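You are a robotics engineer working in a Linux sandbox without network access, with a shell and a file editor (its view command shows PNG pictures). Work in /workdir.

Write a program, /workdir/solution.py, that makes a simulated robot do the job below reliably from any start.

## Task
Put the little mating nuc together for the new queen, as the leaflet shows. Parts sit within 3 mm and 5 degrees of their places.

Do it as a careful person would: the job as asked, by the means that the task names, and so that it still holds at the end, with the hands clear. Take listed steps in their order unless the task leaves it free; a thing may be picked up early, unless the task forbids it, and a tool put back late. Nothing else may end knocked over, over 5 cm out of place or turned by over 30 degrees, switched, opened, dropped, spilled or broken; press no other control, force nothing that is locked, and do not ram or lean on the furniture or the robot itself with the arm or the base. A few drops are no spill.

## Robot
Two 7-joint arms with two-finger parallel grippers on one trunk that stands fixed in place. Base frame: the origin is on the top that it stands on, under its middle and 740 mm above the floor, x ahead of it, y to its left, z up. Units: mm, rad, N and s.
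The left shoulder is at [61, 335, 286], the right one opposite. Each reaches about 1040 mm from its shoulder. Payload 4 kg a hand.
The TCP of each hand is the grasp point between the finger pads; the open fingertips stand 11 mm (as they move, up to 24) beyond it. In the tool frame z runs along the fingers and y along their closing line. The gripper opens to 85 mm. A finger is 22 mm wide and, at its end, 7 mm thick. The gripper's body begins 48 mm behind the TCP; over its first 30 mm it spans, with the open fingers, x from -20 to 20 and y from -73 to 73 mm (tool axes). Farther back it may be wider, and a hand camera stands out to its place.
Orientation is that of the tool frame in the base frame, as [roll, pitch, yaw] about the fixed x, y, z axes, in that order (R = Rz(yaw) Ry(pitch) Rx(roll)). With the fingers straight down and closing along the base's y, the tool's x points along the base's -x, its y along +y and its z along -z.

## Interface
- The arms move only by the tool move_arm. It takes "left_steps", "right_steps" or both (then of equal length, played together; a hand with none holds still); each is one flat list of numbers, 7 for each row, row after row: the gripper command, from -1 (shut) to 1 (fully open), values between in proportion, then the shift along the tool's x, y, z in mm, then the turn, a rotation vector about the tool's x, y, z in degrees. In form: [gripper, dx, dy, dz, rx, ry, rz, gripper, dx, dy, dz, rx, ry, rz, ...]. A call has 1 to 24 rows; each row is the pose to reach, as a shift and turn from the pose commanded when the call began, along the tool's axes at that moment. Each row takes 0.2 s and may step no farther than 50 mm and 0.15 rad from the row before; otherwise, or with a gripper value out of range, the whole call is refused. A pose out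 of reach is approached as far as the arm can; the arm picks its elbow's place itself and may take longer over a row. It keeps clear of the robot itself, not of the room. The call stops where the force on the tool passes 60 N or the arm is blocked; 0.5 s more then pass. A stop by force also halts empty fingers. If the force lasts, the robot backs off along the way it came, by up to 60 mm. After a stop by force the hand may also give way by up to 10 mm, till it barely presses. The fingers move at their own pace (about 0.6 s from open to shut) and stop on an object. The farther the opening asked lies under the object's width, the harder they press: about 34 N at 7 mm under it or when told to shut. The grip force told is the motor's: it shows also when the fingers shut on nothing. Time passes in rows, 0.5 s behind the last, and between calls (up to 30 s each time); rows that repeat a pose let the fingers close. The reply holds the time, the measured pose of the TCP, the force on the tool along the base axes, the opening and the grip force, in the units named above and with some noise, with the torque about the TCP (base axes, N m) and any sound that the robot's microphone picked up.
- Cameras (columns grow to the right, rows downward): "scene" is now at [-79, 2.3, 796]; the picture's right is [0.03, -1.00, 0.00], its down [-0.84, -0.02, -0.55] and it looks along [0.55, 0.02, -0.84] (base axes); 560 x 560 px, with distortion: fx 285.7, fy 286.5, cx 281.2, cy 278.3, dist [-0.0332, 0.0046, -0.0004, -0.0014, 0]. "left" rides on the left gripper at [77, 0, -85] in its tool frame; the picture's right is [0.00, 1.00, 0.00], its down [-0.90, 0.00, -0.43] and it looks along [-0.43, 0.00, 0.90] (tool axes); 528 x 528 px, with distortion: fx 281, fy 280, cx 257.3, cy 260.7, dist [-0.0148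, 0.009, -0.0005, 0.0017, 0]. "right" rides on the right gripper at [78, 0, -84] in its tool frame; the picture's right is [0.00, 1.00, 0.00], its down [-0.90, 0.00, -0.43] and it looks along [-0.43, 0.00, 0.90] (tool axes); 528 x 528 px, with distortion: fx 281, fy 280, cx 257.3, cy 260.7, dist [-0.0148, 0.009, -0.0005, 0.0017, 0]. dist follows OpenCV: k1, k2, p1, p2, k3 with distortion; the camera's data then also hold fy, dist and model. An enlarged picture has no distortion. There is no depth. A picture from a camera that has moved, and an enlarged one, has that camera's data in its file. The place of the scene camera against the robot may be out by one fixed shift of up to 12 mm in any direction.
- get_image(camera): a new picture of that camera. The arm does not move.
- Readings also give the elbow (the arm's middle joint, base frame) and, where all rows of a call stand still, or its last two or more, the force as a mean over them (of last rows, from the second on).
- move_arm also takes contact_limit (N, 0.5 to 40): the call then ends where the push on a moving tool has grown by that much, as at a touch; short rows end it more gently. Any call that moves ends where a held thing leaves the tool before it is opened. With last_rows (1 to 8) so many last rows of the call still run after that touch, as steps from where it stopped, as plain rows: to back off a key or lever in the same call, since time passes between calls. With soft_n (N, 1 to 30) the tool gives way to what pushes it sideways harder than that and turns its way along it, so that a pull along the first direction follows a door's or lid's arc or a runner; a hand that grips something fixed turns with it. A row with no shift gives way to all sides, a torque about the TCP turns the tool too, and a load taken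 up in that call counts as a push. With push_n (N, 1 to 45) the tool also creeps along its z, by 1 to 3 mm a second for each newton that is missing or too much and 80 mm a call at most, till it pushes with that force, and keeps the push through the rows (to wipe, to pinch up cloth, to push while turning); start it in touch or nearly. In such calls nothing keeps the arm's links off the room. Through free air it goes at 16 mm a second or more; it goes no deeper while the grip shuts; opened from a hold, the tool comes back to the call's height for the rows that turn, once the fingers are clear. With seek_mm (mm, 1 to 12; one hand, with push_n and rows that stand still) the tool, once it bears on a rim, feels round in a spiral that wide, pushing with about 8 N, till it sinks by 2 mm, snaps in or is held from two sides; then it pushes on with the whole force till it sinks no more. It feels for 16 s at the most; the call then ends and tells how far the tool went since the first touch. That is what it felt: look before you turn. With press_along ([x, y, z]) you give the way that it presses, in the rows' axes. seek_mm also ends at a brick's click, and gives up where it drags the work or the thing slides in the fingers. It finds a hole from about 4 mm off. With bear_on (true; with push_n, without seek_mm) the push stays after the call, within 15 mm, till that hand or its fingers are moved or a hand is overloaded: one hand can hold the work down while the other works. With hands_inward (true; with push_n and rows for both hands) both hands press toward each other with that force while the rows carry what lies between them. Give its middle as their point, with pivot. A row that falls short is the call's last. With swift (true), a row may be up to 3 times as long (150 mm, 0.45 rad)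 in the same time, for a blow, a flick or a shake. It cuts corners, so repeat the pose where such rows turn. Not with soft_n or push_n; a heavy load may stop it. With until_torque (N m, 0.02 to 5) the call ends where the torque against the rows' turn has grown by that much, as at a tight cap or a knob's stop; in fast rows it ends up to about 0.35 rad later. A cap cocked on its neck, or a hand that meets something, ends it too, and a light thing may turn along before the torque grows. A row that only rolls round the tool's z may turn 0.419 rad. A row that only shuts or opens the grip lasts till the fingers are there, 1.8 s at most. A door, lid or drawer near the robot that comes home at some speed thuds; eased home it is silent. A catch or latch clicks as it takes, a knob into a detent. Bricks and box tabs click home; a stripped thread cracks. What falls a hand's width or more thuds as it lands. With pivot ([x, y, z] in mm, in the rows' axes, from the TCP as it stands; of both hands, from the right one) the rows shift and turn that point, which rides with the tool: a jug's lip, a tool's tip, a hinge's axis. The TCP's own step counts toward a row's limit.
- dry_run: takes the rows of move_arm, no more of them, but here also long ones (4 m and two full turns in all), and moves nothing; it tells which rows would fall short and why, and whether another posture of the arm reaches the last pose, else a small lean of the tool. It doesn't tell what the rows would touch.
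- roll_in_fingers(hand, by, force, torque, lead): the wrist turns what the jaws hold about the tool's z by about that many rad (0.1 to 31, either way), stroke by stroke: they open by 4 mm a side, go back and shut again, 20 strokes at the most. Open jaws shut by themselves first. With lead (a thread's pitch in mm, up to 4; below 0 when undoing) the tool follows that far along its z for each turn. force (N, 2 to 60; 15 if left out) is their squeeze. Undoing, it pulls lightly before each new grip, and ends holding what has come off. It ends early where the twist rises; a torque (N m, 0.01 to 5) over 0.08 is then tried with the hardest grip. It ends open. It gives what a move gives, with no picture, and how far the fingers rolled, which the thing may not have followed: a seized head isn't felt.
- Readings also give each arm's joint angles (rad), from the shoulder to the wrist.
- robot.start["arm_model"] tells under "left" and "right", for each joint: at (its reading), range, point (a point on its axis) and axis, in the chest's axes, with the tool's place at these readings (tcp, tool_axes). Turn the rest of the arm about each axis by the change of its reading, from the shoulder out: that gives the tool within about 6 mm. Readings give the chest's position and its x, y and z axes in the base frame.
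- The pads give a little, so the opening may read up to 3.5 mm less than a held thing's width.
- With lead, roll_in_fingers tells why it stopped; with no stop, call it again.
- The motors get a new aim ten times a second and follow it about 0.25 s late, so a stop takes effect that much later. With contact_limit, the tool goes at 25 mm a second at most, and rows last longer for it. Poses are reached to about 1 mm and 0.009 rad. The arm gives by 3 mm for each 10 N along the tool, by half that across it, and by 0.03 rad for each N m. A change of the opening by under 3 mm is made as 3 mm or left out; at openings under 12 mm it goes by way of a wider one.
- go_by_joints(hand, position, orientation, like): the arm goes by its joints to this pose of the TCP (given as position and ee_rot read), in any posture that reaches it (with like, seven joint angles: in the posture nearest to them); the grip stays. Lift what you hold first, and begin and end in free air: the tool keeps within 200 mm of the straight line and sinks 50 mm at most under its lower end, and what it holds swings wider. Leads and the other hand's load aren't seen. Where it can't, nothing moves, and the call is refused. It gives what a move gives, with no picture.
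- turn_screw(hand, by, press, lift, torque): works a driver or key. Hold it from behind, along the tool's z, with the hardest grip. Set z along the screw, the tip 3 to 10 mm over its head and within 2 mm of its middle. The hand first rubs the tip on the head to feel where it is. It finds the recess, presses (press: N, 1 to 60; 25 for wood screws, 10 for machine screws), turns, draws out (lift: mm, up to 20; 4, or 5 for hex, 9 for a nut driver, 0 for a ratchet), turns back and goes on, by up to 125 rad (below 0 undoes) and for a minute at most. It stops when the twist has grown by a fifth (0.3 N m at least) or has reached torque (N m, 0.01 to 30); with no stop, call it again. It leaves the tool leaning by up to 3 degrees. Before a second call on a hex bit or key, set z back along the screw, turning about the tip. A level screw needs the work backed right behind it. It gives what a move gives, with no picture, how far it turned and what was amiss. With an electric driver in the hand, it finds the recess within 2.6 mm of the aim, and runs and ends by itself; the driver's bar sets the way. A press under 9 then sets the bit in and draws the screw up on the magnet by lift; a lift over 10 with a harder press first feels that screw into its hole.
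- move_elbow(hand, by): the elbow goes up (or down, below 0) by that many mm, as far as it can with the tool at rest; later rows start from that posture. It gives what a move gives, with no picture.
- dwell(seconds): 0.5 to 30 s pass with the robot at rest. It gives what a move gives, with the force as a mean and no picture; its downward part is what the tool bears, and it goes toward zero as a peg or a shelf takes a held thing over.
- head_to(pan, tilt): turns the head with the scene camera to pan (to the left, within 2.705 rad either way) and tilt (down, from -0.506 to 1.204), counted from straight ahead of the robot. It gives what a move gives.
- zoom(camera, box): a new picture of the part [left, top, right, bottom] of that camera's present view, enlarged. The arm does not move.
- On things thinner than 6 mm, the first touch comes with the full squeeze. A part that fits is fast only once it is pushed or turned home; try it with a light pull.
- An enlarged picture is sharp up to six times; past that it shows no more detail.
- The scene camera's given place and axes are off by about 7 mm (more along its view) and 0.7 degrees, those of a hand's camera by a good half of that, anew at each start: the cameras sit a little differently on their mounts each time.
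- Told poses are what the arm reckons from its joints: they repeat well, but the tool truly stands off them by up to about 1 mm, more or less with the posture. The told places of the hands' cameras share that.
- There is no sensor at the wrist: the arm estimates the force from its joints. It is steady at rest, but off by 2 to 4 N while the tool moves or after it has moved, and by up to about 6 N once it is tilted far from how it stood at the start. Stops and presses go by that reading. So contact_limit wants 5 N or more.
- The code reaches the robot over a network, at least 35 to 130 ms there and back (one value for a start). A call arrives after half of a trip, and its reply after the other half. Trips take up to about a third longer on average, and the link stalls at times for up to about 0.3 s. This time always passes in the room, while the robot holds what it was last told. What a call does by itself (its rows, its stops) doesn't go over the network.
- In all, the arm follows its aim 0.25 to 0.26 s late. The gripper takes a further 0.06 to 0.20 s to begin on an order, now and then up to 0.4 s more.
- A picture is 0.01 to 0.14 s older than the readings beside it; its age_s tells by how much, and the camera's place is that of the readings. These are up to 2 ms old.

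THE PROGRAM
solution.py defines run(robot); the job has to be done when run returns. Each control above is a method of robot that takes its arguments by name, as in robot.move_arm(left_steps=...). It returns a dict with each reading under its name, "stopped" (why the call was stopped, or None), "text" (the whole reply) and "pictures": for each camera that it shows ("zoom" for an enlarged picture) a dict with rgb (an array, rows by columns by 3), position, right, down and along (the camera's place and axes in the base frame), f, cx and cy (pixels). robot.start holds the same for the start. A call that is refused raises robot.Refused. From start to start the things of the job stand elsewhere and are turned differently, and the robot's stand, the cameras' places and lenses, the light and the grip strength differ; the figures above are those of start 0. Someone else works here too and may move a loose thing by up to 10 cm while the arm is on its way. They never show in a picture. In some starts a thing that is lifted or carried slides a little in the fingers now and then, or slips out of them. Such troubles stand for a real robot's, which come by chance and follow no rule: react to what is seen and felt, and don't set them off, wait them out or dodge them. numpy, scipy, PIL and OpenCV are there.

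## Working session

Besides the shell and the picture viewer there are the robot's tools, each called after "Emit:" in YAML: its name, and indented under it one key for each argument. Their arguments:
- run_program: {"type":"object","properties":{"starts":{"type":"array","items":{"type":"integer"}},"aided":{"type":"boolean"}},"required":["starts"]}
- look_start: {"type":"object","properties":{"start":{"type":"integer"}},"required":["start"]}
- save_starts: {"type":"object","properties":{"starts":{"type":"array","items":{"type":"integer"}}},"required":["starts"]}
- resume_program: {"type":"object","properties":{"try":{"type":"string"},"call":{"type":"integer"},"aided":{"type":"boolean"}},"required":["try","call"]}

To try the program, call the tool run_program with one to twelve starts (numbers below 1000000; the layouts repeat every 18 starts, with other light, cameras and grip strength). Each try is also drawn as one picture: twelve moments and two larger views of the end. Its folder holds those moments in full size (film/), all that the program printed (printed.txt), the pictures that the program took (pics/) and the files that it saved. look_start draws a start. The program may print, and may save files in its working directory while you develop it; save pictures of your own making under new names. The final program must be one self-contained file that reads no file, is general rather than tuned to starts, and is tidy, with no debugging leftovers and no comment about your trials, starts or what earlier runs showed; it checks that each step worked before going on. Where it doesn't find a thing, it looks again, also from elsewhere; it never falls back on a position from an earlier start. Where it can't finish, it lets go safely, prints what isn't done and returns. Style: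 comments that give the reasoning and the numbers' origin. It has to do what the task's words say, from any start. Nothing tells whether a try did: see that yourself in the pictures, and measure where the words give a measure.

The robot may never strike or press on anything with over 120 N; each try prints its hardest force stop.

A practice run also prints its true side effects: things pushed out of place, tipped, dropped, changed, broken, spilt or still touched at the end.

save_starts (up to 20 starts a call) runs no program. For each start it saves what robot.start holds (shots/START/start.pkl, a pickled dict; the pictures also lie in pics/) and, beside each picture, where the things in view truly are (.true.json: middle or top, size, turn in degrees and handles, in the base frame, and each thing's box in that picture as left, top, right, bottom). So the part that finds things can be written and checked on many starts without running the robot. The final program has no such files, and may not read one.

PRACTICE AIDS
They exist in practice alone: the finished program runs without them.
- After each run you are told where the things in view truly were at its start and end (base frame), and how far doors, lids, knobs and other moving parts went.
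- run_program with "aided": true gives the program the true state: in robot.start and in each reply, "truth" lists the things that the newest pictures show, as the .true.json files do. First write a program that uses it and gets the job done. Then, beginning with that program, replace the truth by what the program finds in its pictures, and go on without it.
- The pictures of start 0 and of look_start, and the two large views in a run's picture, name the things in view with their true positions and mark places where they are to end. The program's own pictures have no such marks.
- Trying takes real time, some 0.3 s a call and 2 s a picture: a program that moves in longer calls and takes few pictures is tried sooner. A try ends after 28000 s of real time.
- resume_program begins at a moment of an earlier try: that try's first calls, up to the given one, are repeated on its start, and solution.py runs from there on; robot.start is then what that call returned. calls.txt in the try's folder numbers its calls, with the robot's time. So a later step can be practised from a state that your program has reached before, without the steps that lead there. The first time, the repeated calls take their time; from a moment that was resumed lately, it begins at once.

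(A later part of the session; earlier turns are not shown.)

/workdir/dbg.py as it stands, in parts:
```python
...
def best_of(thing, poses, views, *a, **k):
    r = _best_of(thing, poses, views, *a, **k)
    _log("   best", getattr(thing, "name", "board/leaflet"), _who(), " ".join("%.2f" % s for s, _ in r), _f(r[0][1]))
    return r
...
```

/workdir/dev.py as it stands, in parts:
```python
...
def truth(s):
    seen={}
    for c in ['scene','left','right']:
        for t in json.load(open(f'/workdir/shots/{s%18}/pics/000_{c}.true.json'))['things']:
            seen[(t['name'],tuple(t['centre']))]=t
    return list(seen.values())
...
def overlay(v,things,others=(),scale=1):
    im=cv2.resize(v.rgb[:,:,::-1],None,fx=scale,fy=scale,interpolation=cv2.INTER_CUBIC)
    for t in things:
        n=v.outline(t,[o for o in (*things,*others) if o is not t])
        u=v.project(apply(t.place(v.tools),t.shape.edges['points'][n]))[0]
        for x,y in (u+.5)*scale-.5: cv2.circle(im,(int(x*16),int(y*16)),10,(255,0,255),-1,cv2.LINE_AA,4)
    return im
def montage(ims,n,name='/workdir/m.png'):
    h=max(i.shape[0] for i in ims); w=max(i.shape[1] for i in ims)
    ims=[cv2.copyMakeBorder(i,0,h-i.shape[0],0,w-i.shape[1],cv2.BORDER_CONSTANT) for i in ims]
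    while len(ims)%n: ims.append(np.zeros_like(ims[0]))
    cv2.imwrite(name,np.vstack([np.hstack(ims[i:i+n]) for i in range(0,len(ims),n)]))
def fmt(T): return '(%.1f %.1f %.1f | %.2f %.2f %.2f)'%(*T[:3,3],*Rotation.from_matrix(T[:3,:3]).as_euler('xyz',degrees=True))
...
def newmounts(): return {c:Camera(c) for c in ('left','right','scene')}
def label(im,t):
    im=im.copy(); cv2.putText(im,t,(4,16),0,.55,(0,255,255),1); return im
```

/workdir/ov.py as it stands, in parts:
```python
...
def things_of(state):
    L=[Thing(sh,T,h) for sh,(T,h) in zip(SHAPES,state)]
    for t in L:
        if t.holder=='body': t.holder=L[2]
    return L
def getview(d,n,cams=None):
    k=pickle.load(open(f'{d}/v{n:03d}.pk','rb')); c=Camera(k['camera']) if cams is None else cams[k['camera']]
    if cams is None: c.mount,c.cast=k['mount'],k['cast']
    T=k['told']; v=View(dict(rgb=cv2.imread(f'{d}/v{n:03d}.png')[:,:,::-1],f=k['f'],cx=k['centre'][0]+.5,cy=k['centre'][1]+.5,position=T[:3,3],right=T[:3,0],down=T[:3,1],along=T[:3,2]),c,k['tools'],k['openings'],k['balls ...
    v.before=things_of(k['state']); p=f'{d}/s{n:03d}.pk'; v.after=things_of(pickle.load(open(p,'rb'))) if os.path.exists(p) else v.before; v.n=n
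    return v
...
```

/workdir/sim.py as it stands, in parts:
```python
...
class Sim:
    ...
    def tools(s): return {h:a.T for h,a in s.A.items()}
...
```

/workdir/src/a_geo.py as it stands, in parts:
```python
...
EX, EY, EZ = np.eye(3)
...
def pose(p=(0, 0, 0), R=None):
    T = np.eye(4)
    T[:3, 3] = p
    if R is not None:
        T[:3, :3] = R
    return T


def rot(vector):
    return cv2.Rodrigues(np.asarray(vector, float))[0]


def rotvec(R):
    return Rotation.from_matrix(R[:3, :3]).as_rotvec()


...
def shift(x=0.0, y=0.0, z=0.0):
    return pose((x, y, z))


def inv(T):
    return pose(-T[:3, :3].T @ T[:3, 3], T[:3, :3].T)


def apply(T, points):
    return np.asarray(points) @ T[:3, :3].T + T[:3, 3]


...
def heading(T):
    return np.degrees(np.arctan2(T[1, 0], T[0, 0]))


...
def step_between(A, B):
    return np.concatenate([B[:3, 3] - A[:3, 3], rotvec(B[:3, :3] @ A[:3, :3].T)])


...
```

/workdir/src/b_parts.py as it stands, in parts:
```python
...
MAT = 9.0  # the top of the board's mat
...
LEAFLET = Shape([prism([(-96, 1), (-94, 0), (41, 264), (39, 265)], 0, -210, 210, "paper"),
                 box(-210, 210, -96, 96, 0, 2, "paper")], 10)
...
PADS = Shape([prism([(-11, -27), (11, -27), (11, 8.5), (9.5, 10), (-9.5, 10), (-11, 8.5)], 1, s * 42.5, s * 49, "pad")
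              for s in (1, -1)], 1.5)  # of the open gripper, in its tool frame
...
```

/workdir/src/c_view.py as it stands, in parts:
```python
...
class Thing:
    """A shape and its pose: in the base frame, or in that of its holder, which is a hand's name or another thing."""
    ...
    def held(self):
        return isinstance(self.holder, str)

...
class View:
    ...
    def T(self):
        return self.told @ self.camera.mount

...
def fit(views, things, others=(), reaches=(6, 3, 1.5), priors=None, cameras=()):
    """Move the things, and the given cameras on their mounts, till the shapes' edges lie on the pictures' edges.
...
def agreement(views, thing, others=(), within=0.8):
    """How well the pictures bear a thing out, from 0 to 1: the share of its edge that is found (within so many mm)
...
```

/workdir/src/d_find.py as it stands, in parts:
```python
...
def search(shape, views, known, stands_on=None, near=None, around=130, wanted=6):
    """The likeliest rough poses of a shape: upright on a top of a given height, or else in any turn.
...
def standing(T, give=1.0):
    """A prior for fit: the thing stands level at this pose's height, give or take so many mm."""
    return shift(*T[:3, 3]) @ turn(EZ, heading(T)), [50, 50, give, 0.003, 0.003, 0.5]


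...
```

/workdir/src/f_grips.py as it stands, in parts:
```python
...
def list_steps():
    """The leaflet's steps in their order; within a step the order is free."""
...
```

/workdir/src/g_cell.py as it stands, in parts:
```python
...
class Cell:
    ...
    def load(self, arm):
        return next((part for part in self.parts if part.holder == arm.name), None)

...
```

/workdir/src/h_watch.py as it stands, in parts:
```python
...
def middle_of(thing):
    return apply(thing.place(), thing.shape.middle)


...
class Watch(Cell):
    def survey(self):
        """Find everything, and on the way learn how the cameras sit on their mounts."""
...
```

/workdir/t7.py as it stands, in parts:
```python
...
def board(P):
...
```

```bash
cd /workdir && export OMP_NUM_THREADS=1 OPENBLAS_NUM_THREADS=1; cat > rp.py <<'E'
# replay helper for run 008: views with the camera placed by the arm's readings, recalibrated with the pads
from ov import *
import re
def readings(d):
    last={}; out={}
    for l in open(d+'/log.txt'):
        m=re.match(r'#\d+ t\d+ (.) .*? n=\d+ \((.*?)\|(.*?)\)',l)
        if m: last[m[1]]=pose(list(map(float,m[2].split())),Rotation.from_euler('xyz',list(map(float,m[3].split())),degrees=True).as_matrix())
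        m=re.match(r'#\d+ view (\d+) ',l)
        if m: out[int(m[1])]=dict(last)
    return out
FIX=[1e-3]*3+[1e-5]*3
class Run:
    def __init__(s,name):
        s.d=d='runs/'+name; s.RD=readings(d); s.eye={}; s.cams=cams=newmounts()
        st,m=pickle.load(open(d+'/survey.pk','rb')); s.L=L=things_of(st)
        for c in cams: cams[c].cast=m[c][1]
        cams['scene'].mount=m['scene'][0]
        for n in range(3,9):
            v=getview(d,n); h=v.camera.name
            if h not in s.eye: s.eye[h]=inv(s.RD[n][h[0]])@v.told
        c='/tmp/cal_'+name+'.pk'; V=s.V=[s.view(n) for n in range(3,9)]; board,body=L[0],L[2]
        if os.path.exists(c):
            cams['left'].mount,cams['right'].mount,board.T,body.T,cams['scene'].mount=pickle.load(open(c,'rb')); return
        pads=[Thing(PADS,np.eye(4),h) for h in('left','right')]; pri={p:(p.T,FIX) for p in pads}
        for h in('left','right'): cams[h].mount=np.eye(4)
        fit(V,pads,(),(16,10,6,3,1.5),pri,[cams['left'],cams['right']])
        best_of(body,[body.T],V,L,(12,6,3),2,standing)
        pri.update({board: standing(board.T @ shift(z=-board.T[2, 3]), 0.3), body: standing(body.T @ shift(z=MAT - body.T[2, 3]), 0.3)})
        fit(V,[board,body,*pads],L,(6,4,2.5,1.5,1.5),pri,[cams['left'],cams['right']])
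        fit([s.view(2)],[board,body],L,(25,15,8,4,3),{t:(t.T,FIX) for t in(board,body)},[cams['scene']])
        pickle.dump((cams['left'].mount,cams['right'].mount,board.T,body.T,cams['scene'].mount),open(c,'wb'))
    def view(s,n):
        v=getview(s.d,n,s.cams); h=v.camera.name
        v.tools={k:s.RD[n][k[0]] for k in('left','right')}
        if h!='scene': v.told=v.tools[h]@s.eye[h]
        return v
E
cat > t20.py <<'E'
from rp import *
for s in (0,1,2,3,7,11,13):
    R=Run('008_start%d'%s); board,leaf,body=R.L[:3]; V=R.V+[R.view(2)]
    t=[t for t in truth(s) if t['name']=='nuc leaflet'][0]; t0=time.time()
    old=leaf.T
    P=search(LEAFLET,V,[board,body],0,board.T[:3,3],wanted=2)
    r=best_of(leaf,[P[0]@shift(x) for x in(0,-35,35,-70,70)]+P[1:],V,[board,body],(30,15,8,5),4,standing)
    print(s,t['centre'],t['yaw'],t['size'],'old',fmt(old),'search',fmt(P[0]),'%.0fs'%(time.time()-t0)); print('    ',*['%.2f (%d %d)'%(a,*middle_of(Thing(LEAFLET,T))[:2]) for a,T in r])
E
python t20.py
```

```text
0 [279.0, 272.0, 133.0] 37.0 [420.0, 193.0, 265.0] old (280.6 272.5 0.1 | 0.05 0.00 37.04) search (299.0 238.0 0.0 | 0.00 0.00 -156.54) 4s
     0.35 (331 314) 0.13 (307 256) 0.13 (300 250) 0.11 (353 270) 0.10 (279 241) 0.09 (238 221)
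1 [306.0, 272.0, 133.0] 46.0 [420.0, 193.0, 265.0] old (305.5 272.5 0.9 | -0.09 0.00 46.29) search (302.5 271.1 0.0 | 0.00 0.00 47.84) 4s
     0.68 (304 272) 0.68 (304 272) 0.68 (304 272) 0.50 (304 272) 0.38 (362 333) 0.37 (262 228)
2 [233.0, 257.0, 133.0] 43.0 [420.0, 193.0, 265.0] old (220.3 270.2 -0.0 | -0.00 0.01 36.74) search (236.3 258.3 -0.0 | 0.00 0.00 -134.48) 4s
     0.48 (231 257) 0.48 (231 257) 0.39 (176 206) 0.36 (265 289) 0.33 (291 314) 0.24 (219 271)
3 [196.0, -228.0, 133.0] 136.0 [420.0, 193.0, 265.0] old (194.1 -228.6 1.0 | 0.05 0.10 135.50) search (142.3 -173.8 0.0 | 0.00 0.00 -37.29) 4s
     0.66 (195 -228) 0.43 (195 -228) 0.34 (170 -204) 0.30 (140 -174) 0.30 (109 -144) 0.28 (98 -133)
7 [163.0, -47.0, 133.0] 88.0 [420.0, 193.0, 265.0] old (159.7 -108.9 0.2 | 0.02 0.00 87.70) search (134.9 -51.6 -0.0 | 0.00 0.00 71.68) 4s
     0.13 (146 -46) 0.12 (116 -116) 0.11 (127 -91) 0.11 (165 12) 0.09 (147 -29) 0.05 (242 270)
11 [293.0, 302.0, 133.0] 52.0 [420.0, 193.0, 265.0] old (292.9 303.3 1.0 | -0.13 0.04 51.68) search (293.1 310.4 0.0 | 0.00 0.00 47.72) 4s
     0.68 (292 302) 0.68 (292 302) 0.54 (296 308) 0.34 (338 360) 0.26 (254 253) 0.12 (446 293)
13 [256.0, 244.0, 133.0] 42.0 [420.0, 193.0, 265.0] old (254.0 245.9 1.2 | -0.05 0.01 41.88) search (254.6 240.4 0.0 | 0.00 0.00 -135.26) 4s
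     0.64 (254 245) 0.43 (254 245) 0.33 (268 257) 0.31 (223 217) 0.29 (188 185) 0.26 (298 283)
```

```bash
cd /workdir && export OMP_NUM_THREADS=1 OPENBLAS_NUM_THREADS=1; cat > t20.py <<'E'
from rp import *
for s in (0,1,2,3,7,11,13):
    R=Run('008_start%d'%s); board,leaf,body=R.L[:3]; sc=R.view(2); V=R.V+[sc]
    t=[t for t in truth(s) if t['name']=='nuc leaflet'][0]; t0=time.time()
    P=search(LEAFLET,[sc],[board,body],0,board.T[:3,3])
    x,y,_=apply(inv(board.T),P[0][:3,3])
    poses=[board.T@shift(x+dx,y+dy,-board.T[2,3]) for dx in(0,-40,40,-80,80) for dy in (0,-30,30)]+P[:2]
    r=best_of(leaf,poses,[sc],[board,body],(30,15,8),4,standing)
    print(s,t['centre'],t['yaw'],'search',fmt(P[0]),'%.0fs'%(time.time()-t0)); print('    ',*['%.2f (%d %d %d)'%(a,*middle_of(Thing(LEAFLET,T))[:2],heading(T)) for a,T in r[:9]])
    r=best_of(leaf,[T for a,T in r[:3]],V,[board,body],(15,8,5),4,standing); print('    ',*['%.2f (%d %d %d)'%(a,*middle_of(Thing(LEAFLET,T))[:2],heading(T)) for a,T in r[:9]],'%.0fs'%(time.time()-t0))
E
python t20.py
```

```text
0 [279.0, 272.0, 133.0] 37.0 search (272.5 287.6 0.0 | 0.00 0.00 33.47) 1s
     0.55 (278 272 37) 0.54 (278 272 37) 0.45 (272 266 38) 0.41 (280 269 39) 0.38 (265 277 40) 0.29 (260 295 45) 0.29 (336 343 45) 0.29 (250 285 46) 0.27 (257 290 43)
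     0.62 (277 273 37) 0.62 (277 273 37) 0.62 (277 273 37) 1s
1 [306.0, 272.0, 133.0] 46.0 search (305.9 278.9 -0.0 | 0.00 0.00 48.29) 1s
     0.62 (304 272 46) 0.62 (304 272 46) 0.62 (304 272 46) 0.61 (304 272 46) 0.61 (304 272 46) 0.61 (304 272 46) 0.46 (295 281 47) 0.36 (288 255 46) 0.35 (308 298 46)
     0.68 (304 272 46) 0.68 (304 272 46) 0.68 (304 272 46) 1s
2 [233.0, 257.0, 133.0] 43.0 search (225.5 249.2 0.0 | 0.00 0.00 43.05) 1s
     0.59 (232 257 43) 0.59 (232 257 43) 0.59 (232 257 42) 0.59 (232 257 43) 0.40 (221 266 45) 0.34 (231 257 -136) 0.30 (206 233 42) 0.27 (292 314 42) 0.27 (169 199 42)
     0.66 (231 257 43) 0.66 (231 257 43) 0.66 (231 257 43) 1s
3 [196.0, -228.0, 133.0] 136.0 search (189.0 -235.3 0.0 | 0.00 0.00 133.50) 1s
     0.65 (194 -227 135) 0.64 (194 -227 135) 0.64 (194 -227 135) 0.38 (194 -228 -44) 0.36 (173 -251 130) 0.35 (213 -246 135) 0.34 (257 -289 135) 0.29 (191 -212 132) 0.23 (231 -259 132)
     0.67 (195 -228 135) 0.67 (195 -228 135) 0.66 (195 -228 135) 1s
7 [163.0, -47.0, 133.0] 88.0 search (140.9 -15.6 0.0 | 0.00 0.00 69.87) 1s
     0.32 (161 -47 87) 0.32 (161 -47 87) 0.27 (158 -46 89) 0.27 (157 -46 89) 0.25 (159 -114 87) 0.25 (159 -110 87) 0.23 (164 20 87) 0.22 (165 38 87) 0.21 (158 21 90)
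     0.35 (162 -47 87) 0.35 (162 -47 87) 0.35 (162 -47 87) 1s
11 [293.0, 302.0, 133.0] 52.0 search (292.7 304.7 -0.0 | 0.00 0.00 58.40) 1s
     0.67 (292 302 51) 0.67 (292 302 51) 0.67 (292 302 51) 0.66 (292 302 51) 0.50 (344 368 51) 0.48 (295 299 50) 0.46 (280 287 51) 0.33 (258 259 51) 0.32 (252 251 51)
     0.68 (292 302 51) 0.68 (292 302 51) 0.68 (292 302 51) 1s
13 [256.0, 244.0, 133.0] 42.0 search (256.0 247.9 0.0 | 0.00 0.00 44.85) 1s
     0.59 (255 244 41) 0.59 (255 244 41) 0.59 (255 244 41) 0.48 (246 255 43) 0.40 (256 266 42) 0.38 (255 243 -137) 0.32 (308 320 49) 0.29 (286 291 46) 0.26 (295 305 47)
     0.64 (254 245 41) 0.63 (254 245 41) 0.63 (254 245 41) 1s
```

```bash
cd /workdir && export OMP_NUM_THREADS=1 OPENBLAS_NUM_THREADS=1; cat > t21.py <<'E'
from rp import *
NAMES=['board','leaf','body']+[p.name for st in list_steps() for p in st]
def pin(T,nom):
    s=T@inv(nom); return pose(s[:3,3]*(1,0,1),rot(rotvec(s)*EY))@nom
def rel(sh,T,nom):
    st=step_between(nom@pose(sh.middle),T@pose(sh.middle)); return '(%4.1f %4.1f %4.1f|%4.1f)'%(*st[:3],np.degrees(st[4]))
R=Run('008_start'+sys.argv[1]); hold=None; body=R.L[2]
for n in sorted(R.RD):
    if n<9: continue
    v=R.view(n); L=v.before; held=[i for i,t in enumerate(L) if t.held]
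    if not held: hold=None; continue
    i=held[0]; part=L[i]
    if hold!=(i,part.holder):
        hold=(i,part.holder); nom=part.T; anchor=None; print('\n',NAMES[i],part.holder,end=' ')
    if v.camera.name!=part.holder or v.f>300: continue
    O=[t for t in L if t.T is not None]; L[2].T=v.after[2].T
    if anchor is None:
        part.T=nom; fit([v],[part],O,(4,2,1.2,1),{part:(nom,[1.5,.5,1.5,.005,.015,.005])}); anchor=part.T
        print('v%d anchor'%n,rel(part.shape,anchor,nom),'%.2f'%agreement([v],part,O)); continue
    part.T=anchor; s0=agreement([v],part,O)
    fit([v],[part],O,(10,5,2.5,1.5,1),{part:(anchor,[6,.5,6,.005,.15,.005])}); s1=agreement([v],part,O); T1=part.T
    part.T=anchor; fit([v],[part],O,(3,1.5,1),{part:(anchor,[3,.5,3,.005,.05,.005])}); s2=agreement([v],part,O); T2=part.T
    z=(inv(L[2].T)@v.tools[part.holder]@anchor)[2,3]
    s,T=max((s1,T1),(s2,T2),key=lambda r:r[0]); slip=s>1.3*s0+.03
    print('   v%d z%3d %.2f | %.2f %s | %.2f %s %s'%(n,z,s0,s2,rel(part.shape,T2,anchor),s1,rel(part.shape,T1,anchor),'SLIP' if slip else ''))
    if slip: anchor=T
E
python t21.py 2 | head -120
```

```text
 queen excluder left v10 anchor (-0.6  0.2 -0.1| 0.1) 0.48
   v11 z129 0.43 | 0.45 (-0.1  0.1  0.1| 0.0) | 0.45 (-0.2  0.1  0.2| 0.0) 
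   v13 z102 0.44 | 0.45 (-0.3  0.0  0.4|-0.1) | 0.45 (-0.4  0.0  0.5|-0.1) 
   v14 z 89 0.44 | 0.45 ( 0.0  0.1  0.2| 0.2) | 0.45 ( 0.1  0.1  0.2| 0.3) 
   v15 z 74 0.45 | 0.44 ( 0.0  0.0  0.2| 0.2) | 0.44 ( 0.1  0.0  0.2| 0.3) 
   v16 z 11 0.39 | 0.39 (-0.1 -0.0  0.1| 0.1) | 0.39 (-0.1 -0.0  0.1| 0.1) 

 feeder left v19 anchor ( 0.5  0.1  0.4|-0.5) 0.57
   v20 z131 0.58 | 0.58 ( 0.0 -0.0  0.0|-0.0) | 0.58 ( 0.0 -0.0  0.0|-0.0) 
   v22 z102 0.60 | 0.60 ( 0.0 -0.0 -0.0|-0.0) | 0.60 ( 0.0 -0.0 -0.0|-0.0) 
   v23 z 85 0.50 | 0.49 (-0.2 -0.0 -0.2|-0.4) | 0.49 (-0.3 -0.0 -0.2|-0.5) 
   v24 z 12 0.24 | 0.24 ( 0.2 -0.1  0.2|-0.1) | 0.24 ( 0.2 -0.1  0.1|-0.1) 

 comb frame right v27 anchor ( 0.4 -0.1  0.0|-0.1) 0.53
   v28 z129 0.43 | 0.43 ( 0.1  0.0  0.1| 0.2) | 0.43 ( 1.1  0.0 -0.1|-1.0) 
   v30 z 45 0.43 | 0.43 ( 0.5  0.1 -0.1| 0.3) | 0.44 ( 1.4  0.1  0.2| 1.7) 
   v31 z 34 0.40 | 0.42 ( 0.5  0.1 -0.1|-0.3) | 0.42 ( 0.5  0.1 -0.2|-0.3) 
   v32 z 19 0.42 | 0.43 ( 0.0  0.1 -0.0|-0.1) | 0.43 ( 0.0  0.1 -0.1|-0.4) 

 comb frame right v35 anchor ( 0.7 -0.0  0.0|-0.1) 0.53
   v36 z130 0.45 | 0.45 ( 1.1  0.0 -0.1|-0.7) | 0.46 ( 1.0  0.0 -0.5|-0.9) 
   v38 z 45 0.44 | 0.45 ( 0.4  0.0 -0.1| 0.4) | 0.45 ( 1.1  0.0 -0.0| 1.3) 
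   v39 z 35 0.45 | 0.44 ( 0.5  0.0 -0.2|-0.2) | 0.44 ( 0.6  0.0 -0.5|-0.1) 
   v40 z 18 0.45 | 0.45 ( 0.0  0.0 -0.2| 0.0) | 0.45 ( 0.0  0.0 -0.3|-0.0) 

 comb frame left v43 anchor (-1.0  0.2 -0.1| 0.2) 0.55
   v44 z129 0.56 | 0.56 (-0.2  0.1  0.1| 0.3) | 0.56 ( 0.1  0.1  0.4| 0.7) 
   v46 z 45 0.59 | 0.62 ( 0.0 -0.0 -0.5| 0.5) | 0.63 ( 0.3 -0.0 -0.7| 0.9) 
   v47 z 34 0.54 | 0.53 (-0.1 -0.1 -0.5| 0.4) | 0.54 ( 0.2 -0.0 -0.8| 0.7) 
   v48 z 19 0.53 | 0.55 (-0.0 -0.1 -0.3| 0.2) | 0.53 (-0.0 -0.1 -0.6| 0.6) 

 vent slide right v54 anchor (-0.5 -0.1  0.6|-0.1) 0.63

 vent slide left v56 anchor (-0.4  0.2 -0.5| 0.1) 0.35
   v57 z123 0.42 | 0.44 ( 0.8  0.2 -0.9|-0.4) | 0.45 ( 1.1  0.2 -1.4|-0.6) 
   v59 z 51 0.33 | 0.36 ( 0.8  0.1 -0.8|-0.4) | 0.36 ( 1.3  0.1 -0.3|-1.6) 
   v60 z 38 0.35 | 0.38 ( 0.7  0.1 -0.9|-0.4) | 0.38 ( 1.0  0.1 -1.4|-0.6) 
   v61 z  5 0.23 | 0.24 (-0.3 -0.0 -0.1|-0.0) | 0.25 (-0.6  0.0 -0.1|-0.4) 

 entrance slide right v67 anchor (-0.6  0.0  0.4|-0.0) 0.82

 entrance slide left v69 anchor ( 0.4  0.4 -0.0| 0.0) 0.56
   v70 z122 0.54 | 0.54 ( 0.2  0.1 -0.6| 0.1) | 0.54 ( 0.3  0.1 -0.8| 0.1) 
   v72 z 51 0.69 | 0.71 (-0.1  0.1 -0.0| 0.4) | 0.71 (-0.2  0.1  0.0| 0.4) 
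   v73 z 39 0.63 | 0.64 ( 0.2  0.0 -0.3|-0.1) | 0.64 ( 0.3  0.0 -0.5|-0.2) 
   v74 z  7 0.24 | 0.40 (-0.6  0.0 -0.2|-0.1) | 0.31 (-0.9  0.0  0.2|-0.0) SLIP

 vent slide left v80 anchor ( 0.1 -0.3  0.5|-0.1) 0.46
   v81 z123 0.47 | 0.50 (-0.2 -0.2  0.3|-0.2) | 0.50 (-0.3 -0.2  0.5|-0.2) 
   v83 z 53 0.46 | 0.49 (-0.2 -0.2  0.6| 0.2) | 0.48 (-0.4 -0.2  0.9| 0.3) 
   v84 z 41 0.37 | 0.37 ( 0.0 -0.1 -0.3| 0.1) | 0.37 ( 0.1 -0.1 -0.4| 0.1) 
   v85 z 58 0.46 | 0.49 (-0.4 -0.2  0.6|-0.1) | 0.49 (-0.5 -0.2  0.8|-0.0) 
   v87 z 54 0.47 | 0.48 (-0.3 -0.1  0.6| 0.0) | 0.49 (-0.4 -0.2  0.8| 0.1) 
   v88 z 41 0.42 | 0.41 (-0.4 -0.1  0.7|-0.0) | 0.42 (-0.6 -0.1  1.1| 0.0) 
   v89 z  8 0.20 | 0.32 ( 0.2 -0.0  0.6| 1.8) | 0.33 (-0.3 -0.0  1.4| 2.2) SLIP
   v90 z 60 0.21 | 0.24 (-0.8  0.2  0.7|-0.4) | 0.50 (-1.6  0.4 -0.3|-4.2) SLIP
   v92 z 53 0.45 | 0.46 ( 0.1  0.2 -0.1|-0.0) | 0.46 ( 0.1  0.2 -0.1|-0.0) 
   v93 z 39 0.40 | 0.44 ( 0.0  0.1  0.2| 0.2) | 0.44 (-0.0  0.1  0.2| 0.2) 
   v94 z  7 0.22 | 0.19 (-0.5  0.0  0.4| 1.2) | 0.19 ( 0.0  0.0  1.2| 2.8) 

 crown board left v97 anchor ( 0.0  0.3 -1.2|-0.3) 0.72
   v98 z143 0.51 | 0.62 (-1.0 -0.5  1.6| 1.2) | 0.60 (-1.0 -0.3  4.5| 2.0) 
   v100 z112 0.48 | 0.55 (-1.1 -0.1  0.7|-2.4) | 0.65 ( 3.5  0.5 -5.4| 0.9) 
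   v101 z103 0.43 | 0.62 (-0.9  0.1  3.1|-0.4) | 0.47 ( 4.2 -0.1 -6.6|-6.4) SLIP
   v102 z113 0.44 | 0.47 ( 0.3  0.2 -0.5|-0.5) | 0.58 ( 2.7  0.1 -4.3| 1.7) 
   v103 z111 0.57 | 0.64 (-0.6 -0.3 -0.4| 1.4) | 0.64 (-0.8 -0.2 -0.0| 1.9) 
   v105 z108 0.44 | 0.53 (-0.1 -0.4  2.1|-1.2) | 0.56 (-0.5 -0.5  2.9|-0.4) 
   v106 z101 0.56 | 0.59 ( 0.7  0.1 -0.0|-0.7) | 0.58 ( 0.8  0.0 -0.1|-0.9) 
   v107 z116 0.44 | 0.50 ( 1.1  0.3 -1.8|-0.8) | 0.57 ( 2.2  0.4 -2.5| 2.4) 
   v108 z113 0.50 | 0.51 (-0.8 -0.3 -0.1| 0.2) | 0.54 ( 0.7 -0.1 -1.5|-1.8) 
   v109 z108 0.55 | 0.64 ( 0.7  0.4 -0.6|-0.1) | 0.61 ( 1.6 -0.3 -3.4| 0.8) 
   v111 z105 0.55 | 0.60 (-0.3  0.1  0.8| 1.6) | 0.60 (-0.7  0.1  1.3| 2.6) 
   v112 z 97 0.51 | 0.68 ( 0.9  0.1 -2.6|-0.3) | 0.68 ( 1.1  0.2 -3.0|-0.7) 

 cork left v115 anchor (-0.5 -0.0 -0.6|-0.0) 0.49
   v116 z136 0.36 | 0.35 (-0.1 -0.0 -0.0|-0.1) | 0.35 (-0.2 -0.0 -0.0|-0.2) 
   v118 z106 0.44 | 0.45 (-0.2 -0.0  0.1|-0.2) | 0.44 (-0.3 -0.0  0.2|-0.4) 
   v119 z 92 0.49 | 0.48 (-0.2  0.0  0.0|-0.1) | 0.48 (-0.3  0.0  0.1|-0.3) 

 cell plug right v124 anchor (-0.4 -0.0 -0.0| 0.0) 0.17

 cell plug left v126 anchor (-1.3  0.0 -0.5|-0.1) 0.19
   v127 z139 0.33 | 0.34 (-0.9 -0.0  1.2|-0.2) | 0.33 (-2.2 -0.0  2.8| 2.1) 
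   v129 z108 0.33 | 0.36 (-0.8  0.0  1.1| 0.1) | 0.35 (-1.7 -0.1  2.4| 2.1) 
   v130 z101 0.33 | 0.34 (-0.8 -0.0  1.1| 0.1) | 0.34 (-1.9 -0.1  2.5| 2.4) 
   v131 z115 0.30 | 0.33 (-0.9 -0.0  1.2| 0.0) | 0.31 (-1.7 -0.1  2.4| 1.8) 
   v133 z110 0.32 | 0.33 (-0.8 -0.0  1.1| 0.2) | 0.33 (-1.2 -0.0  1.7| 0.4) 
   v134 z101 0.32 | 0.34 (-0.8 -0.0  1.0| 0.1) | 0.34 (-1.7 -0.1  2.2| 2.8) 
   v135 z115 0.32 | 0.32 (-0.8 -0.0  1.1| 0.1) | 0.33 (-1.2 -0.0  1.7| 0.2) 
   v137 z110 0.32 | 0.35 (-0.8 -0.0  1.0| 0.3) | 0.34 (-1.2 -0.0  1.7| 0.5) 
   v138 z 84 0.22 | 0.23 (-0.8 -0.0  1.1| 0.2) | 0.23 (-1.4 -0.0  1.8| 0.2) 

 roof left v143 anchor (-0.1 -0.3 -0.4|-0.0) 0.46
```

```bash
cd /workdir && export OMP_NUM_THREADS=1 OPENBLAS_NUM_THREADS=1; cat > t22.py <<'E'
from rp import *
R=Run('008_start2'); ims=[]; nom=None
for n in (97,98,100,103):
    v=R.view(n); L=v.before; part=[t for t in L if t.held][0]
    if nom is None: nom=part.T
    part.T=nom
    ims.append(label(overlay(v,[part],[t for t in L if t.T is not None],1.5),str(n)))
montage(ims,2)
E
python t22.py
```

```text
(no output)
```

View /workdir/m.png

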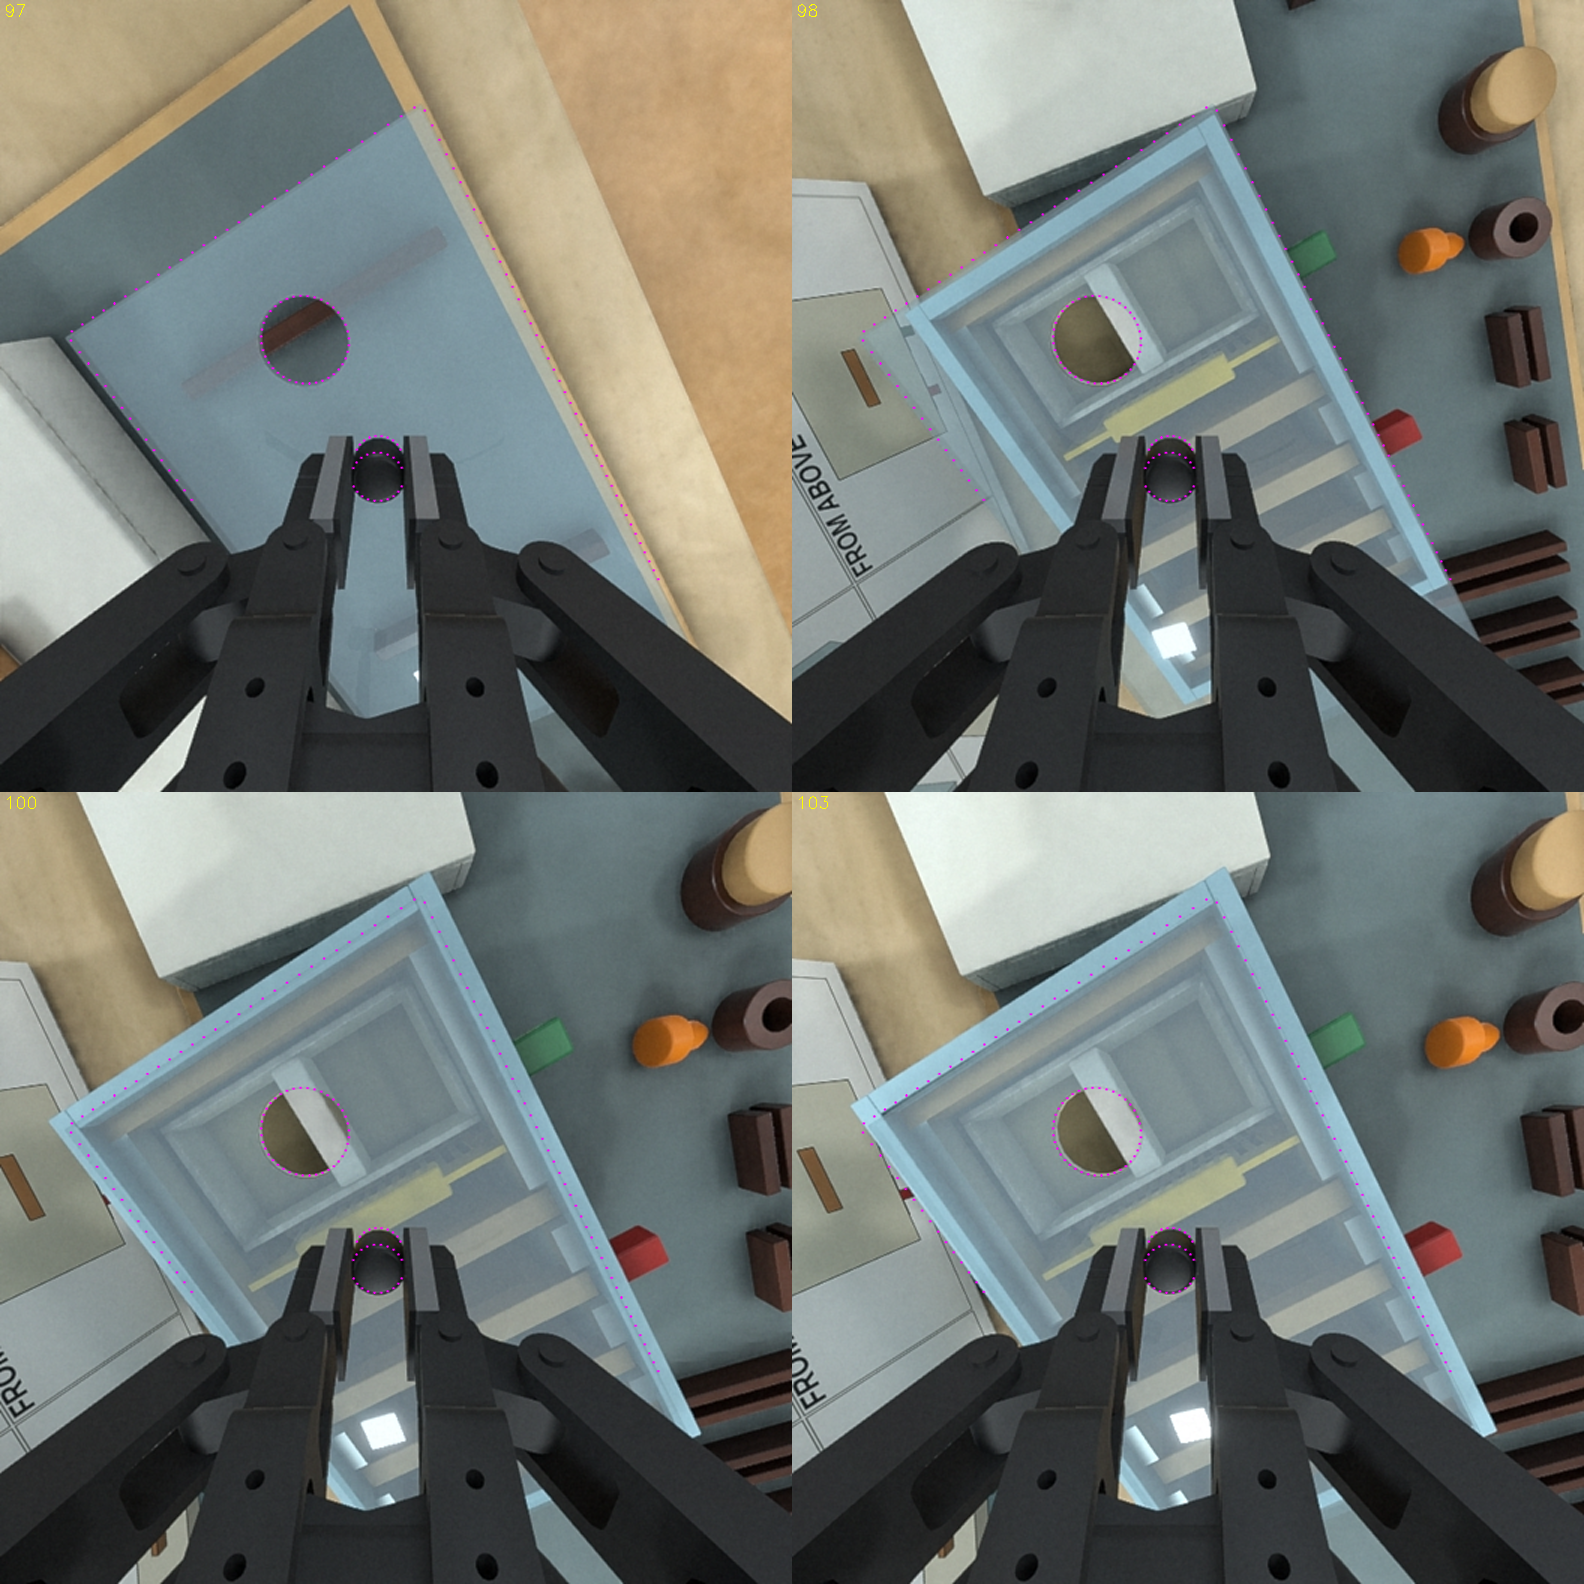

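```bash
cd /workdir && export OMP_NUM_THREADS=1 OPENBLAS_NUM_THREADS=1; python t21.py 1 | sed -n '/vent slide/,$p' | cut -c1-90 | head -64; python lg.py 008_start1 5 24 2>/dev/null| cut -c1-250
```

```text
 vent slide right v51 anchor (-0.0 -0.2 -0.1| 0.0) 0.52
   v52 z125 0.40 | 0.44 ( 0.2  0.0 -0.4|-0.3) | 0.43 ( 0.9  0.0  0.4|-1.9) 
   v54 z 55 0.39 | 0.39 (-0.1  0.1 -0.1|-0.0) | 0.40 ( 0.6  0.1  0.8|-1.6) 
   v55 z 41 0.32 | 0.32 (-0.2  0.0  0.0|-0.1) | 0.31 (-0.3  0.1  0.2|-0.1) 
   v56 z 62 0.41 | 0.43 (-0.1  0.0 -0.1|-0.2) | 0.44 ( 0.6  0.0  0.7|-1.8) 
   v58 z 56 0.40 | 0.41 (-0.1  0.1  0.1| 0.0) | 0.41 ( 0.4  0.1  1.1|-1.4) 
   v59 z 42 0.40 | 0.41 (-0.1  0.1 -0.1| 0.1) | 0.41 (-0.1  0.1 -0.1| 0.1) 
   v60 z 65 0.44 | 0.47 (-0.1 -0.0 -0.2|-0.3) | 0.47 ( 0.6 -0.0  0.7|-1.9) 
   v62 z 60 0.42 | 0.44 (-0.2  0.1  0.1|-0.1) | 0.45 ( 0.3  0.1  1.1|-1.6) 
   v63 z 41 0.35 | 0.36 (-0.2  0.0 -0.1| 0.2) | 0.36 (-0.3  0.0 -0.0| 0.2) 
   v64 z 65 0.42 | 0.46 (-0.2 -0.0 -0.0|-0.3) | 0.46 (-0.2 -0.0 -0.1|-0.3) 
   v65 z 66 0.39 | 0.42 (-0.2  0.0 -0.2|-0.3) | 0.42 (-0.2  0.0 -0.2|-0.4) 
   v67 z 61 0.42 | 0.43 (-0.2  0.1  0.1| 0.1) | 0.44 ( 0.3  0.1  1.2|-1.4) 
   v68 z 43 0.37 | 0.39 (-0.1  0.1 -0.1|-0.1) | 0.39 (-0.1  0.1 -0.1|-0.1) 
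   v69 z 64 0.37 | 0.42 (-0.2  0.1 -0.1|-0.4) | 0.42 (-0.3  0.1 -0.1|-0.4) 
   v71 z 61 0.39 | 0.39 (-0.3  0.1  0.2|-0.1) | 0.40 ( 0.0  0.1  1.4|-1.4) 
   v72 z 42 0.32 | 0.35 (-0.1  0.1 -0.5| 0.0) | 0.34 ( 0.1  0.1 -0.7|-0.0) 
   v73 z 64 0.37 | 0.43 (-0.3  0.1 -0.1|-0.5) | 0.43 (-0.2  0.1 -0.2|-0.6) 
   v75 z 60 0.38 | 0.41 (-0.3  0.1  0.1|-0.2) | 0.41 (-0.4  0.1  0.3|-0.2) 
   v76 z 49 0.30 | 0.37 (-0.5  0.2  0.1|-0.3) | 0.37 (-0.7  0.2  0.2|-0.2) 
   v77 z 68 0.35 | 0.38 (-0.3  0.2  0.3| 0.3) | 0.38 (-0.4  0.2  0.6| 0.4) 
   v79 z 63 0.35 | 0.38 (-0.3  0.2 -0.2|-0.6) | 0.38 (-0.3  0.2 -0.2|-0.6) 
   v80 z 50 0.34 | 0.35 (-0.2  0.2 -0.1|-0.1) | 0.35 (-0.2  0.2 -0.1|-0.1) 
   v81 z 70 0.37 | 0.44 (-0.4  0.2  0.0|-0.3) | 0.44 (-0.5  0.2  0.1|-0.3) 
   v83 z 63 0.37 | 0.41 (-0.3  0.2  0.1|-0.2) | 0.41 (-0.4  0.2  0.2|-0.1) 
   v84 z 50 0.33 | 0.38 (-0.2  0.2 -0.5|-0.1) | 0.38 (-0.1  0.2 -0.6|-0.1) 
   v85 z 68 0.36 | 0.39 (-0.3  0.3  0.1|-0.3) | 0.40 ( 0.2  0.3  1.2|-1.7) 
   v87 z 62 0.34 | 0.39 (-0.5  0.3  0.2|-0.3) | 0.39 (-0.6  0.3  0.4|-0.2) 
   v88 z 51 0.33 | 0.39 (-0.3  0.3  0.0|-0.2) | 0.39 (-0.4  0.3  0.1|-0.2) 
   v89 z 69 0.33 | 0.40 (-0.4  0.3 -0.0|-0.5) | 0.40 (-0.4  0.3 -0.0|-0.5) 
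   v91 z 64 0.39 | 0.42 (-0.3  0.3 -0.0|-0.2) | 0.42 ( 0.4  0.3  0.9|-1.8) 
   v92 z 50 0.32 | 0.36 (-0.4  0.3  0.2|-0.1) | 0.36 (-0.7  0.3  0.5| 0.0) 
   v93 z 16 0.35 | 0.38 (-0.3  0.2 -0.1|-0.2) | 0.38 (-0.3  0.2 -0.0|-0.2) 
   v94 z133 0.30 | 0.45 (-0.5  0.3 -0.7|-0.1) | 0.45 (-0.3  0.3 -1.1|-0.1) SLIP
   v96 z 64 0.38 | 0.41 ( 0.1  0.1  0.8|-0.1) | 0.41 (-0.0  0.1  1.0|-0.0) 
   v97 z 50 0.33 | 0.37 ( 0.3  0.1  0.5|-0.0) | 0.37 ( 0.3  0.1  0.7| 0.0) 
   v98 z 70 0.40 | 0.43 ( 0.2  0.1  0.6|-0.4) | 0.43 ( 0.1  0.1  0.7|-0.4) 
   v100 z 64 0.34 | 0.38 ( 0.2  0.2  0.8|-0.1) | 0.40 ( 0.6  0.2  2.0|-1.6) 
   v101 z 49 0.35 | 0.37 ( 0.2  0.1  0.6|-0.2) | 0.38 ( 0.1  0.1  0.8|-0.2) 
   v102 z 17 0.42 | 0.43 ( 0.3  0.1  0.5|-0.2) | 0.43 ( 0.3  0.1  0.6|-0.1) 
   v103 z 70 0.39 | 0.42 ( 0.2  0.1  0.5|-0.4) | 0.42 ( 0.2  0.1  0.6|-0.4) 
   v105 z 64 0.37 | 0.41 ( 0.2  0.2  0.5|-0.5) | 0.42 ( 0.9  0.2  1.5|-2.0) 
   v106 z 52 0.36 | 0.41 ( 0.1  0.2  0.6|-0.3) | 0.41 ( 0.0  0.2  0.8|-0.2) 
   v107 z 18 0.41 | 0.43 ( 0.4  0.1  0.5|-0.2) | 0.43 ( 0.3  0.1  0.5|-0.2) 
   v108 z 70 0.40 | 0.41 ( 0.2  0.2  0.6|-0.4) | 0.41 ( 0.1  0.2  0.6|-0.4) 
   v110 z 63 0.37 | 0.42 ( 0.2  0.2  0.6|-0.3) | 0.42 ( 0.1  0.2  0.8|-0.3) 
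   v111 z 50 0.30 | 0.35 ( 0.5  0.2  0.0| 0.0) | 0.35 ( 0.6  0.2 -0.1|-0.1) 
   v112 z 18 0.39 | 0.45 ( 0.4  0.1  0.4| 0.0) | 0.45 ( 0.4  0.1  0.4| 0.0) 
   v113 z 70 0.39 | 0.43 ( 0.3  0.2  0.5|-0.4) | 0.43 ( 0.9  0.2  1.4|-2.0) 
   v115 z 64 0.35 | 0.39 ( 0.3  0.1  0.7|-0.2) | 0.39 ( 0.2  0.1  0.8|-0.2) 
   v116 z 51 0.32 | 0.38 ( 0.2  0.2  0.6|-0.2) | 0.38 ( 0.2  0.2  0.7|-0.2) 
   v117 z 18 0.45 | 0.49 ( 0.3  0.1  0.3|-0.3) | 0.49 ( 0.3  0.1  0.4|-0.3) 

 entrance slide right v120 anchor (-2.0 -0.3 -0.8|-0.1) 0.41
   v121 z125 0.26 | 0.46 (-0.8 -0.1 -0.2|-0.8) | 0.45 (-0.9 -0.1 -0.0|-0.8) SLIP
   v123 z 55 0.57 | 0.57 (-0.1  0.1  0.2| 0.1) | 0.57 (-0.2  0.1  0.4| 0.1) 
   v124 z 43 0.56 | 0.56 (-0.0  0.1 -0.0| 0.0) | 0.56 (-0.0  0.1 -0.0| 0.0) 
   v125 z 60 0.53 | 0.53 (-0.1  0.1  0.3|-0.0) | 0.53 (-0.2  0.1  0.5|-0.0) 
   v127 z 55 0.54 | 0.55 (-0.1  0.1  0.2| 0.0) | 0.55 (-0.2  0.1  0.4| 0.0) 
   v128 z 44 0.53 | 0.53 ( 0.1  0.1 -0.2| 0.0) | 0.53 ( 0.2  0.1 -0.4| 0.0) 
   v129 z 59 0.57 | 0.59 (-0.2  0.1  0.3|-0.0) | 0.58 (-0.3  0.1  0.6| 0.0) 
   v131 z 56 0.54 | 0.54 (-0.1  0.1  0.2| 0.0) | 0.54 (-0.2  0.1  0.4| 0.0) 
   v132 z 44 0.53 | 0.54 (-0.0  0.1  0.0|-0.0) | 0.54 (-0.0  0.1  0.0|-0.0) 
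   v133 z 61 0.56 | 0.56 (-0.2  0.1  0.2| 0.0) | 0.56 (-0.3  0.1  0.4| 0.1) 

vent slide
== plan vent slide right w 14 30 cost 0.4 (0.0 -15.5 86.5|180.0 0.0 -90.0) lean 2 0.3s
#212 t286 r travel n=11 err [ 0.6 -0.2 -0.3] 0.32 F [-1.1 0.8 0.9] o30.1  v50r 0.50 d1.6 (536.9 -72.2 8.4|1.5 0.3 45.1) inbody (-51.3 -101.2 -0.9|1.4 0.1 -0.3)
#219 t292 r feel_to n=5 err [-0.6 -0.6 0.2] 0.35 F [ 0.9 0.8 -0.9] o30.1 
#223 t296 r jaws n=1 err [ 0.1 0. -0.1] 0.00 F [1. 0.9 0.4] o14.0 
#224 t297 r feel_to n=4 err [0.6 0. 0.7] 0.11 F [ 1. 0. -1.7] o14.0 
#225 t298 r travel n=1 err [-0.4 -0.3 -0.8] 0.11 F [-1.9 1.5 -1.1] o14.0  v51r 0.39 d5.2 slid (-4.2 -1.5 2.6|0.1 1.6 0.1) inbody (-51.6 -99.0 36.0|0.2 0.1 -0.4)
#227 t300 r travel n=8 err [-0.3 2.4 -0.3] 0.21 F [-1.8 1.2 -0.5] o14.0  v52r 0.30 d1.4 slid (-4.9 -0.8 3.5|0.1 1.6 0.0) inbody (46.6 -71.9 122.1|0.0 0.2 0.1) |b 0.34 d2.0
#232 t307 r feel_to n=15 err [-0.5 -0.4 -1.4] 0.27 F [ 1.8 1.3 -0.6] o14.0  v53r v54r 0.32 d3.7 slid (-2.4 -2.0 1.1|0.1 1.0 0.0) inbody (46.8 -73.1 54.4|0.7 0.0 0.4) |b 0.35 d0.9
#238 t312 r feel_to n=5 err [-0.3 1.5 0.2] 0.34 F [-0.3 4.2 0.2] o14.0  v55r 0.22 d3.4 slid (-4.0 -0.3 3.5|0.0 1.0 0.0) inbody (45.6 -68.0 37.8|0.3 -0.1 -0.0) |b 0.28 d0.7
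#240 t314 r rise_to n=3 err [ 1.2 -0.3 -0.1] 0.81 F [-1.7 0.3 -0.7] o14.0  v56r 0.31 d1.2 slid (-4.7 -0.9 4.0|0.1 1.3 0.1) inbody (44.8 -70.8 58.1|-0.5 0.3 0.4) |b 0.39 d2.7
#245 t318 r feel_to n=2 err [-0.4 -0.1 -1.4] 0.24 F [ 0. 1.6 -0.7] o14.0  v57r v58r 0.32 d2.8 slid (-3.2 -2.1 2.0|0.0 1.2 0.0) inbody (47.5 -73.0 54.2|0.1 0.0 -0.1) |b 0.36 d0.5
#251 t323 r feel_to n=5 err [-0.6 1.3 0.3] 0.61 F [0.2 2.7 1. ] o14.0  v59r 0.30 d5.7 slid (-5.9 -0.5 6.7|0.0 1.3 0.0) inbody (46.0 -66.8 36.1|0.2 -0.5 -0.2) |b 0.31 d0.6
#253 t325 r rise_to n=3 err [ 1.3 -0.1 -0.8] 0.58 F [-0.4 1.4 -0.5] o14.0  v60r 0.33 d1.5 slid (-6.6 -0.7 7.9|0.1 1.2 0.0) inbody (44.4 -68.2 57.3|0.0 0.1 -0.1) |b 0.40 d0.7
#258 t329 r feel_to n=2 err [-0.1 0.6 -0.5] 0.45 F [ 0.3 0.8 -1.8] o14.0  v61r v62r 0.35 d7.8 slid (-2.6 -2.1 1.3|0.0 0.9 0.0) inbody (47.9 -74.0 59.4|0.2 0.1 -0.4) |b 0.35 d0.9
#264 t334 r feel_to n=5 err [-0.4 1.1 0.3] 0.68 F [ 1.3 2.8 -0.1] o14.0  v63r 0.28 d5.4 slid (-4.7 -0.6 6.0|0.0 0.8 0.0) inbody (46.2 -67.4 35.8|0.4 -0.5 -0.1) |b 0.33 d0.6
#266 t336 r rise_to n=3 err [-0.5 1.3 0.2] 0.37 F [ 0. 1.3 -0.3] o14.0  v64r 0.33 d1.7 slid (-5.8 -0.7 7.2|0.1 0.9 0.0) inbody (45.2 -66.5 58.1|0.0 -0.2 0.0) |b 0.38 d0.4 v65r 0.30 d1.4 slid (-6.8 -0.6 8.2|0.1 1.1 0.0) inbody (44.9 -70.6 57.6|-0.1 0.
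#275 t344 r feel_to n=2 err [ 0.1 -0.1 0.7] 0.14 F [-1.2 0.7 -0.6] o14.0  v66r v67r 0.33 d8.1 slid (-2.7 -2.1 1.4|0.0 0.9 0.0) inbody (47.3 -76.0 60.9|0.4 0.3 0.1) |b 0.36 d0.4
#281 t349 r feel_to n=4 err [-0.2 1.9 1.2] 0.52 F [-0.7 3.7 0.5] o14.0  v68r 0.29 d6.0 slid (-5.4 -0.6 6.5|0.0 1.0 0.0) inbody (46.1 -67.2 36.2|0.4 -0.3 -0.0) |b 0.30 d0.5
#283 t350 r rise_to n=3 err [ 1.6 1.3 -0.9] 0.64 F [ 0.9 2. -0.4] o14.0  v69r 0.30 d1.4 slid (-6.3 -0.6 7.6|0.1 0.9 0.0) inbody (46.8 -68.1 57.1|0.1 -0.2 0.2) |b 0.35 d0.5
#288 t355 r feel_to n=2 err [-0.1 -0.2 0.2] 0.44 F [-0.1 2.3 -0.7] o14.0  v70r v71r 0.32 d7.3 slid (-2.9 -2.0 1.3|0.0 1.0 0.0) inbody (48.7 -75.4 59.4|-0.0 -0.1 -0.3) |b 0.37 d0.4
#294 t360 r feel_to n=5 err [-0.8 1. 0.8] 0.37 F [-1.1 2. 1. ] o14.0  v72r 0.28 d6.1 slid (-5.5 -0.5 6.5|0.0 1.0 0.0) inbody (46.0 -66.6 35.6|0.4 -0.2 0.1) |b 0.34 d0.6
#296 t362 r rise_to n=3 err [ 1.4 0.6 -1.4] 0.67 F [ 1.6 1. -0.7] o14.0  v73r 0.33 d1.5 slid (-6.4 -0.5 7.6|0.1 0.9 0.0) inbody (46.1 -68.5 56.9|0.1 -0.1 0.2) |b 0.38 d0.3
```

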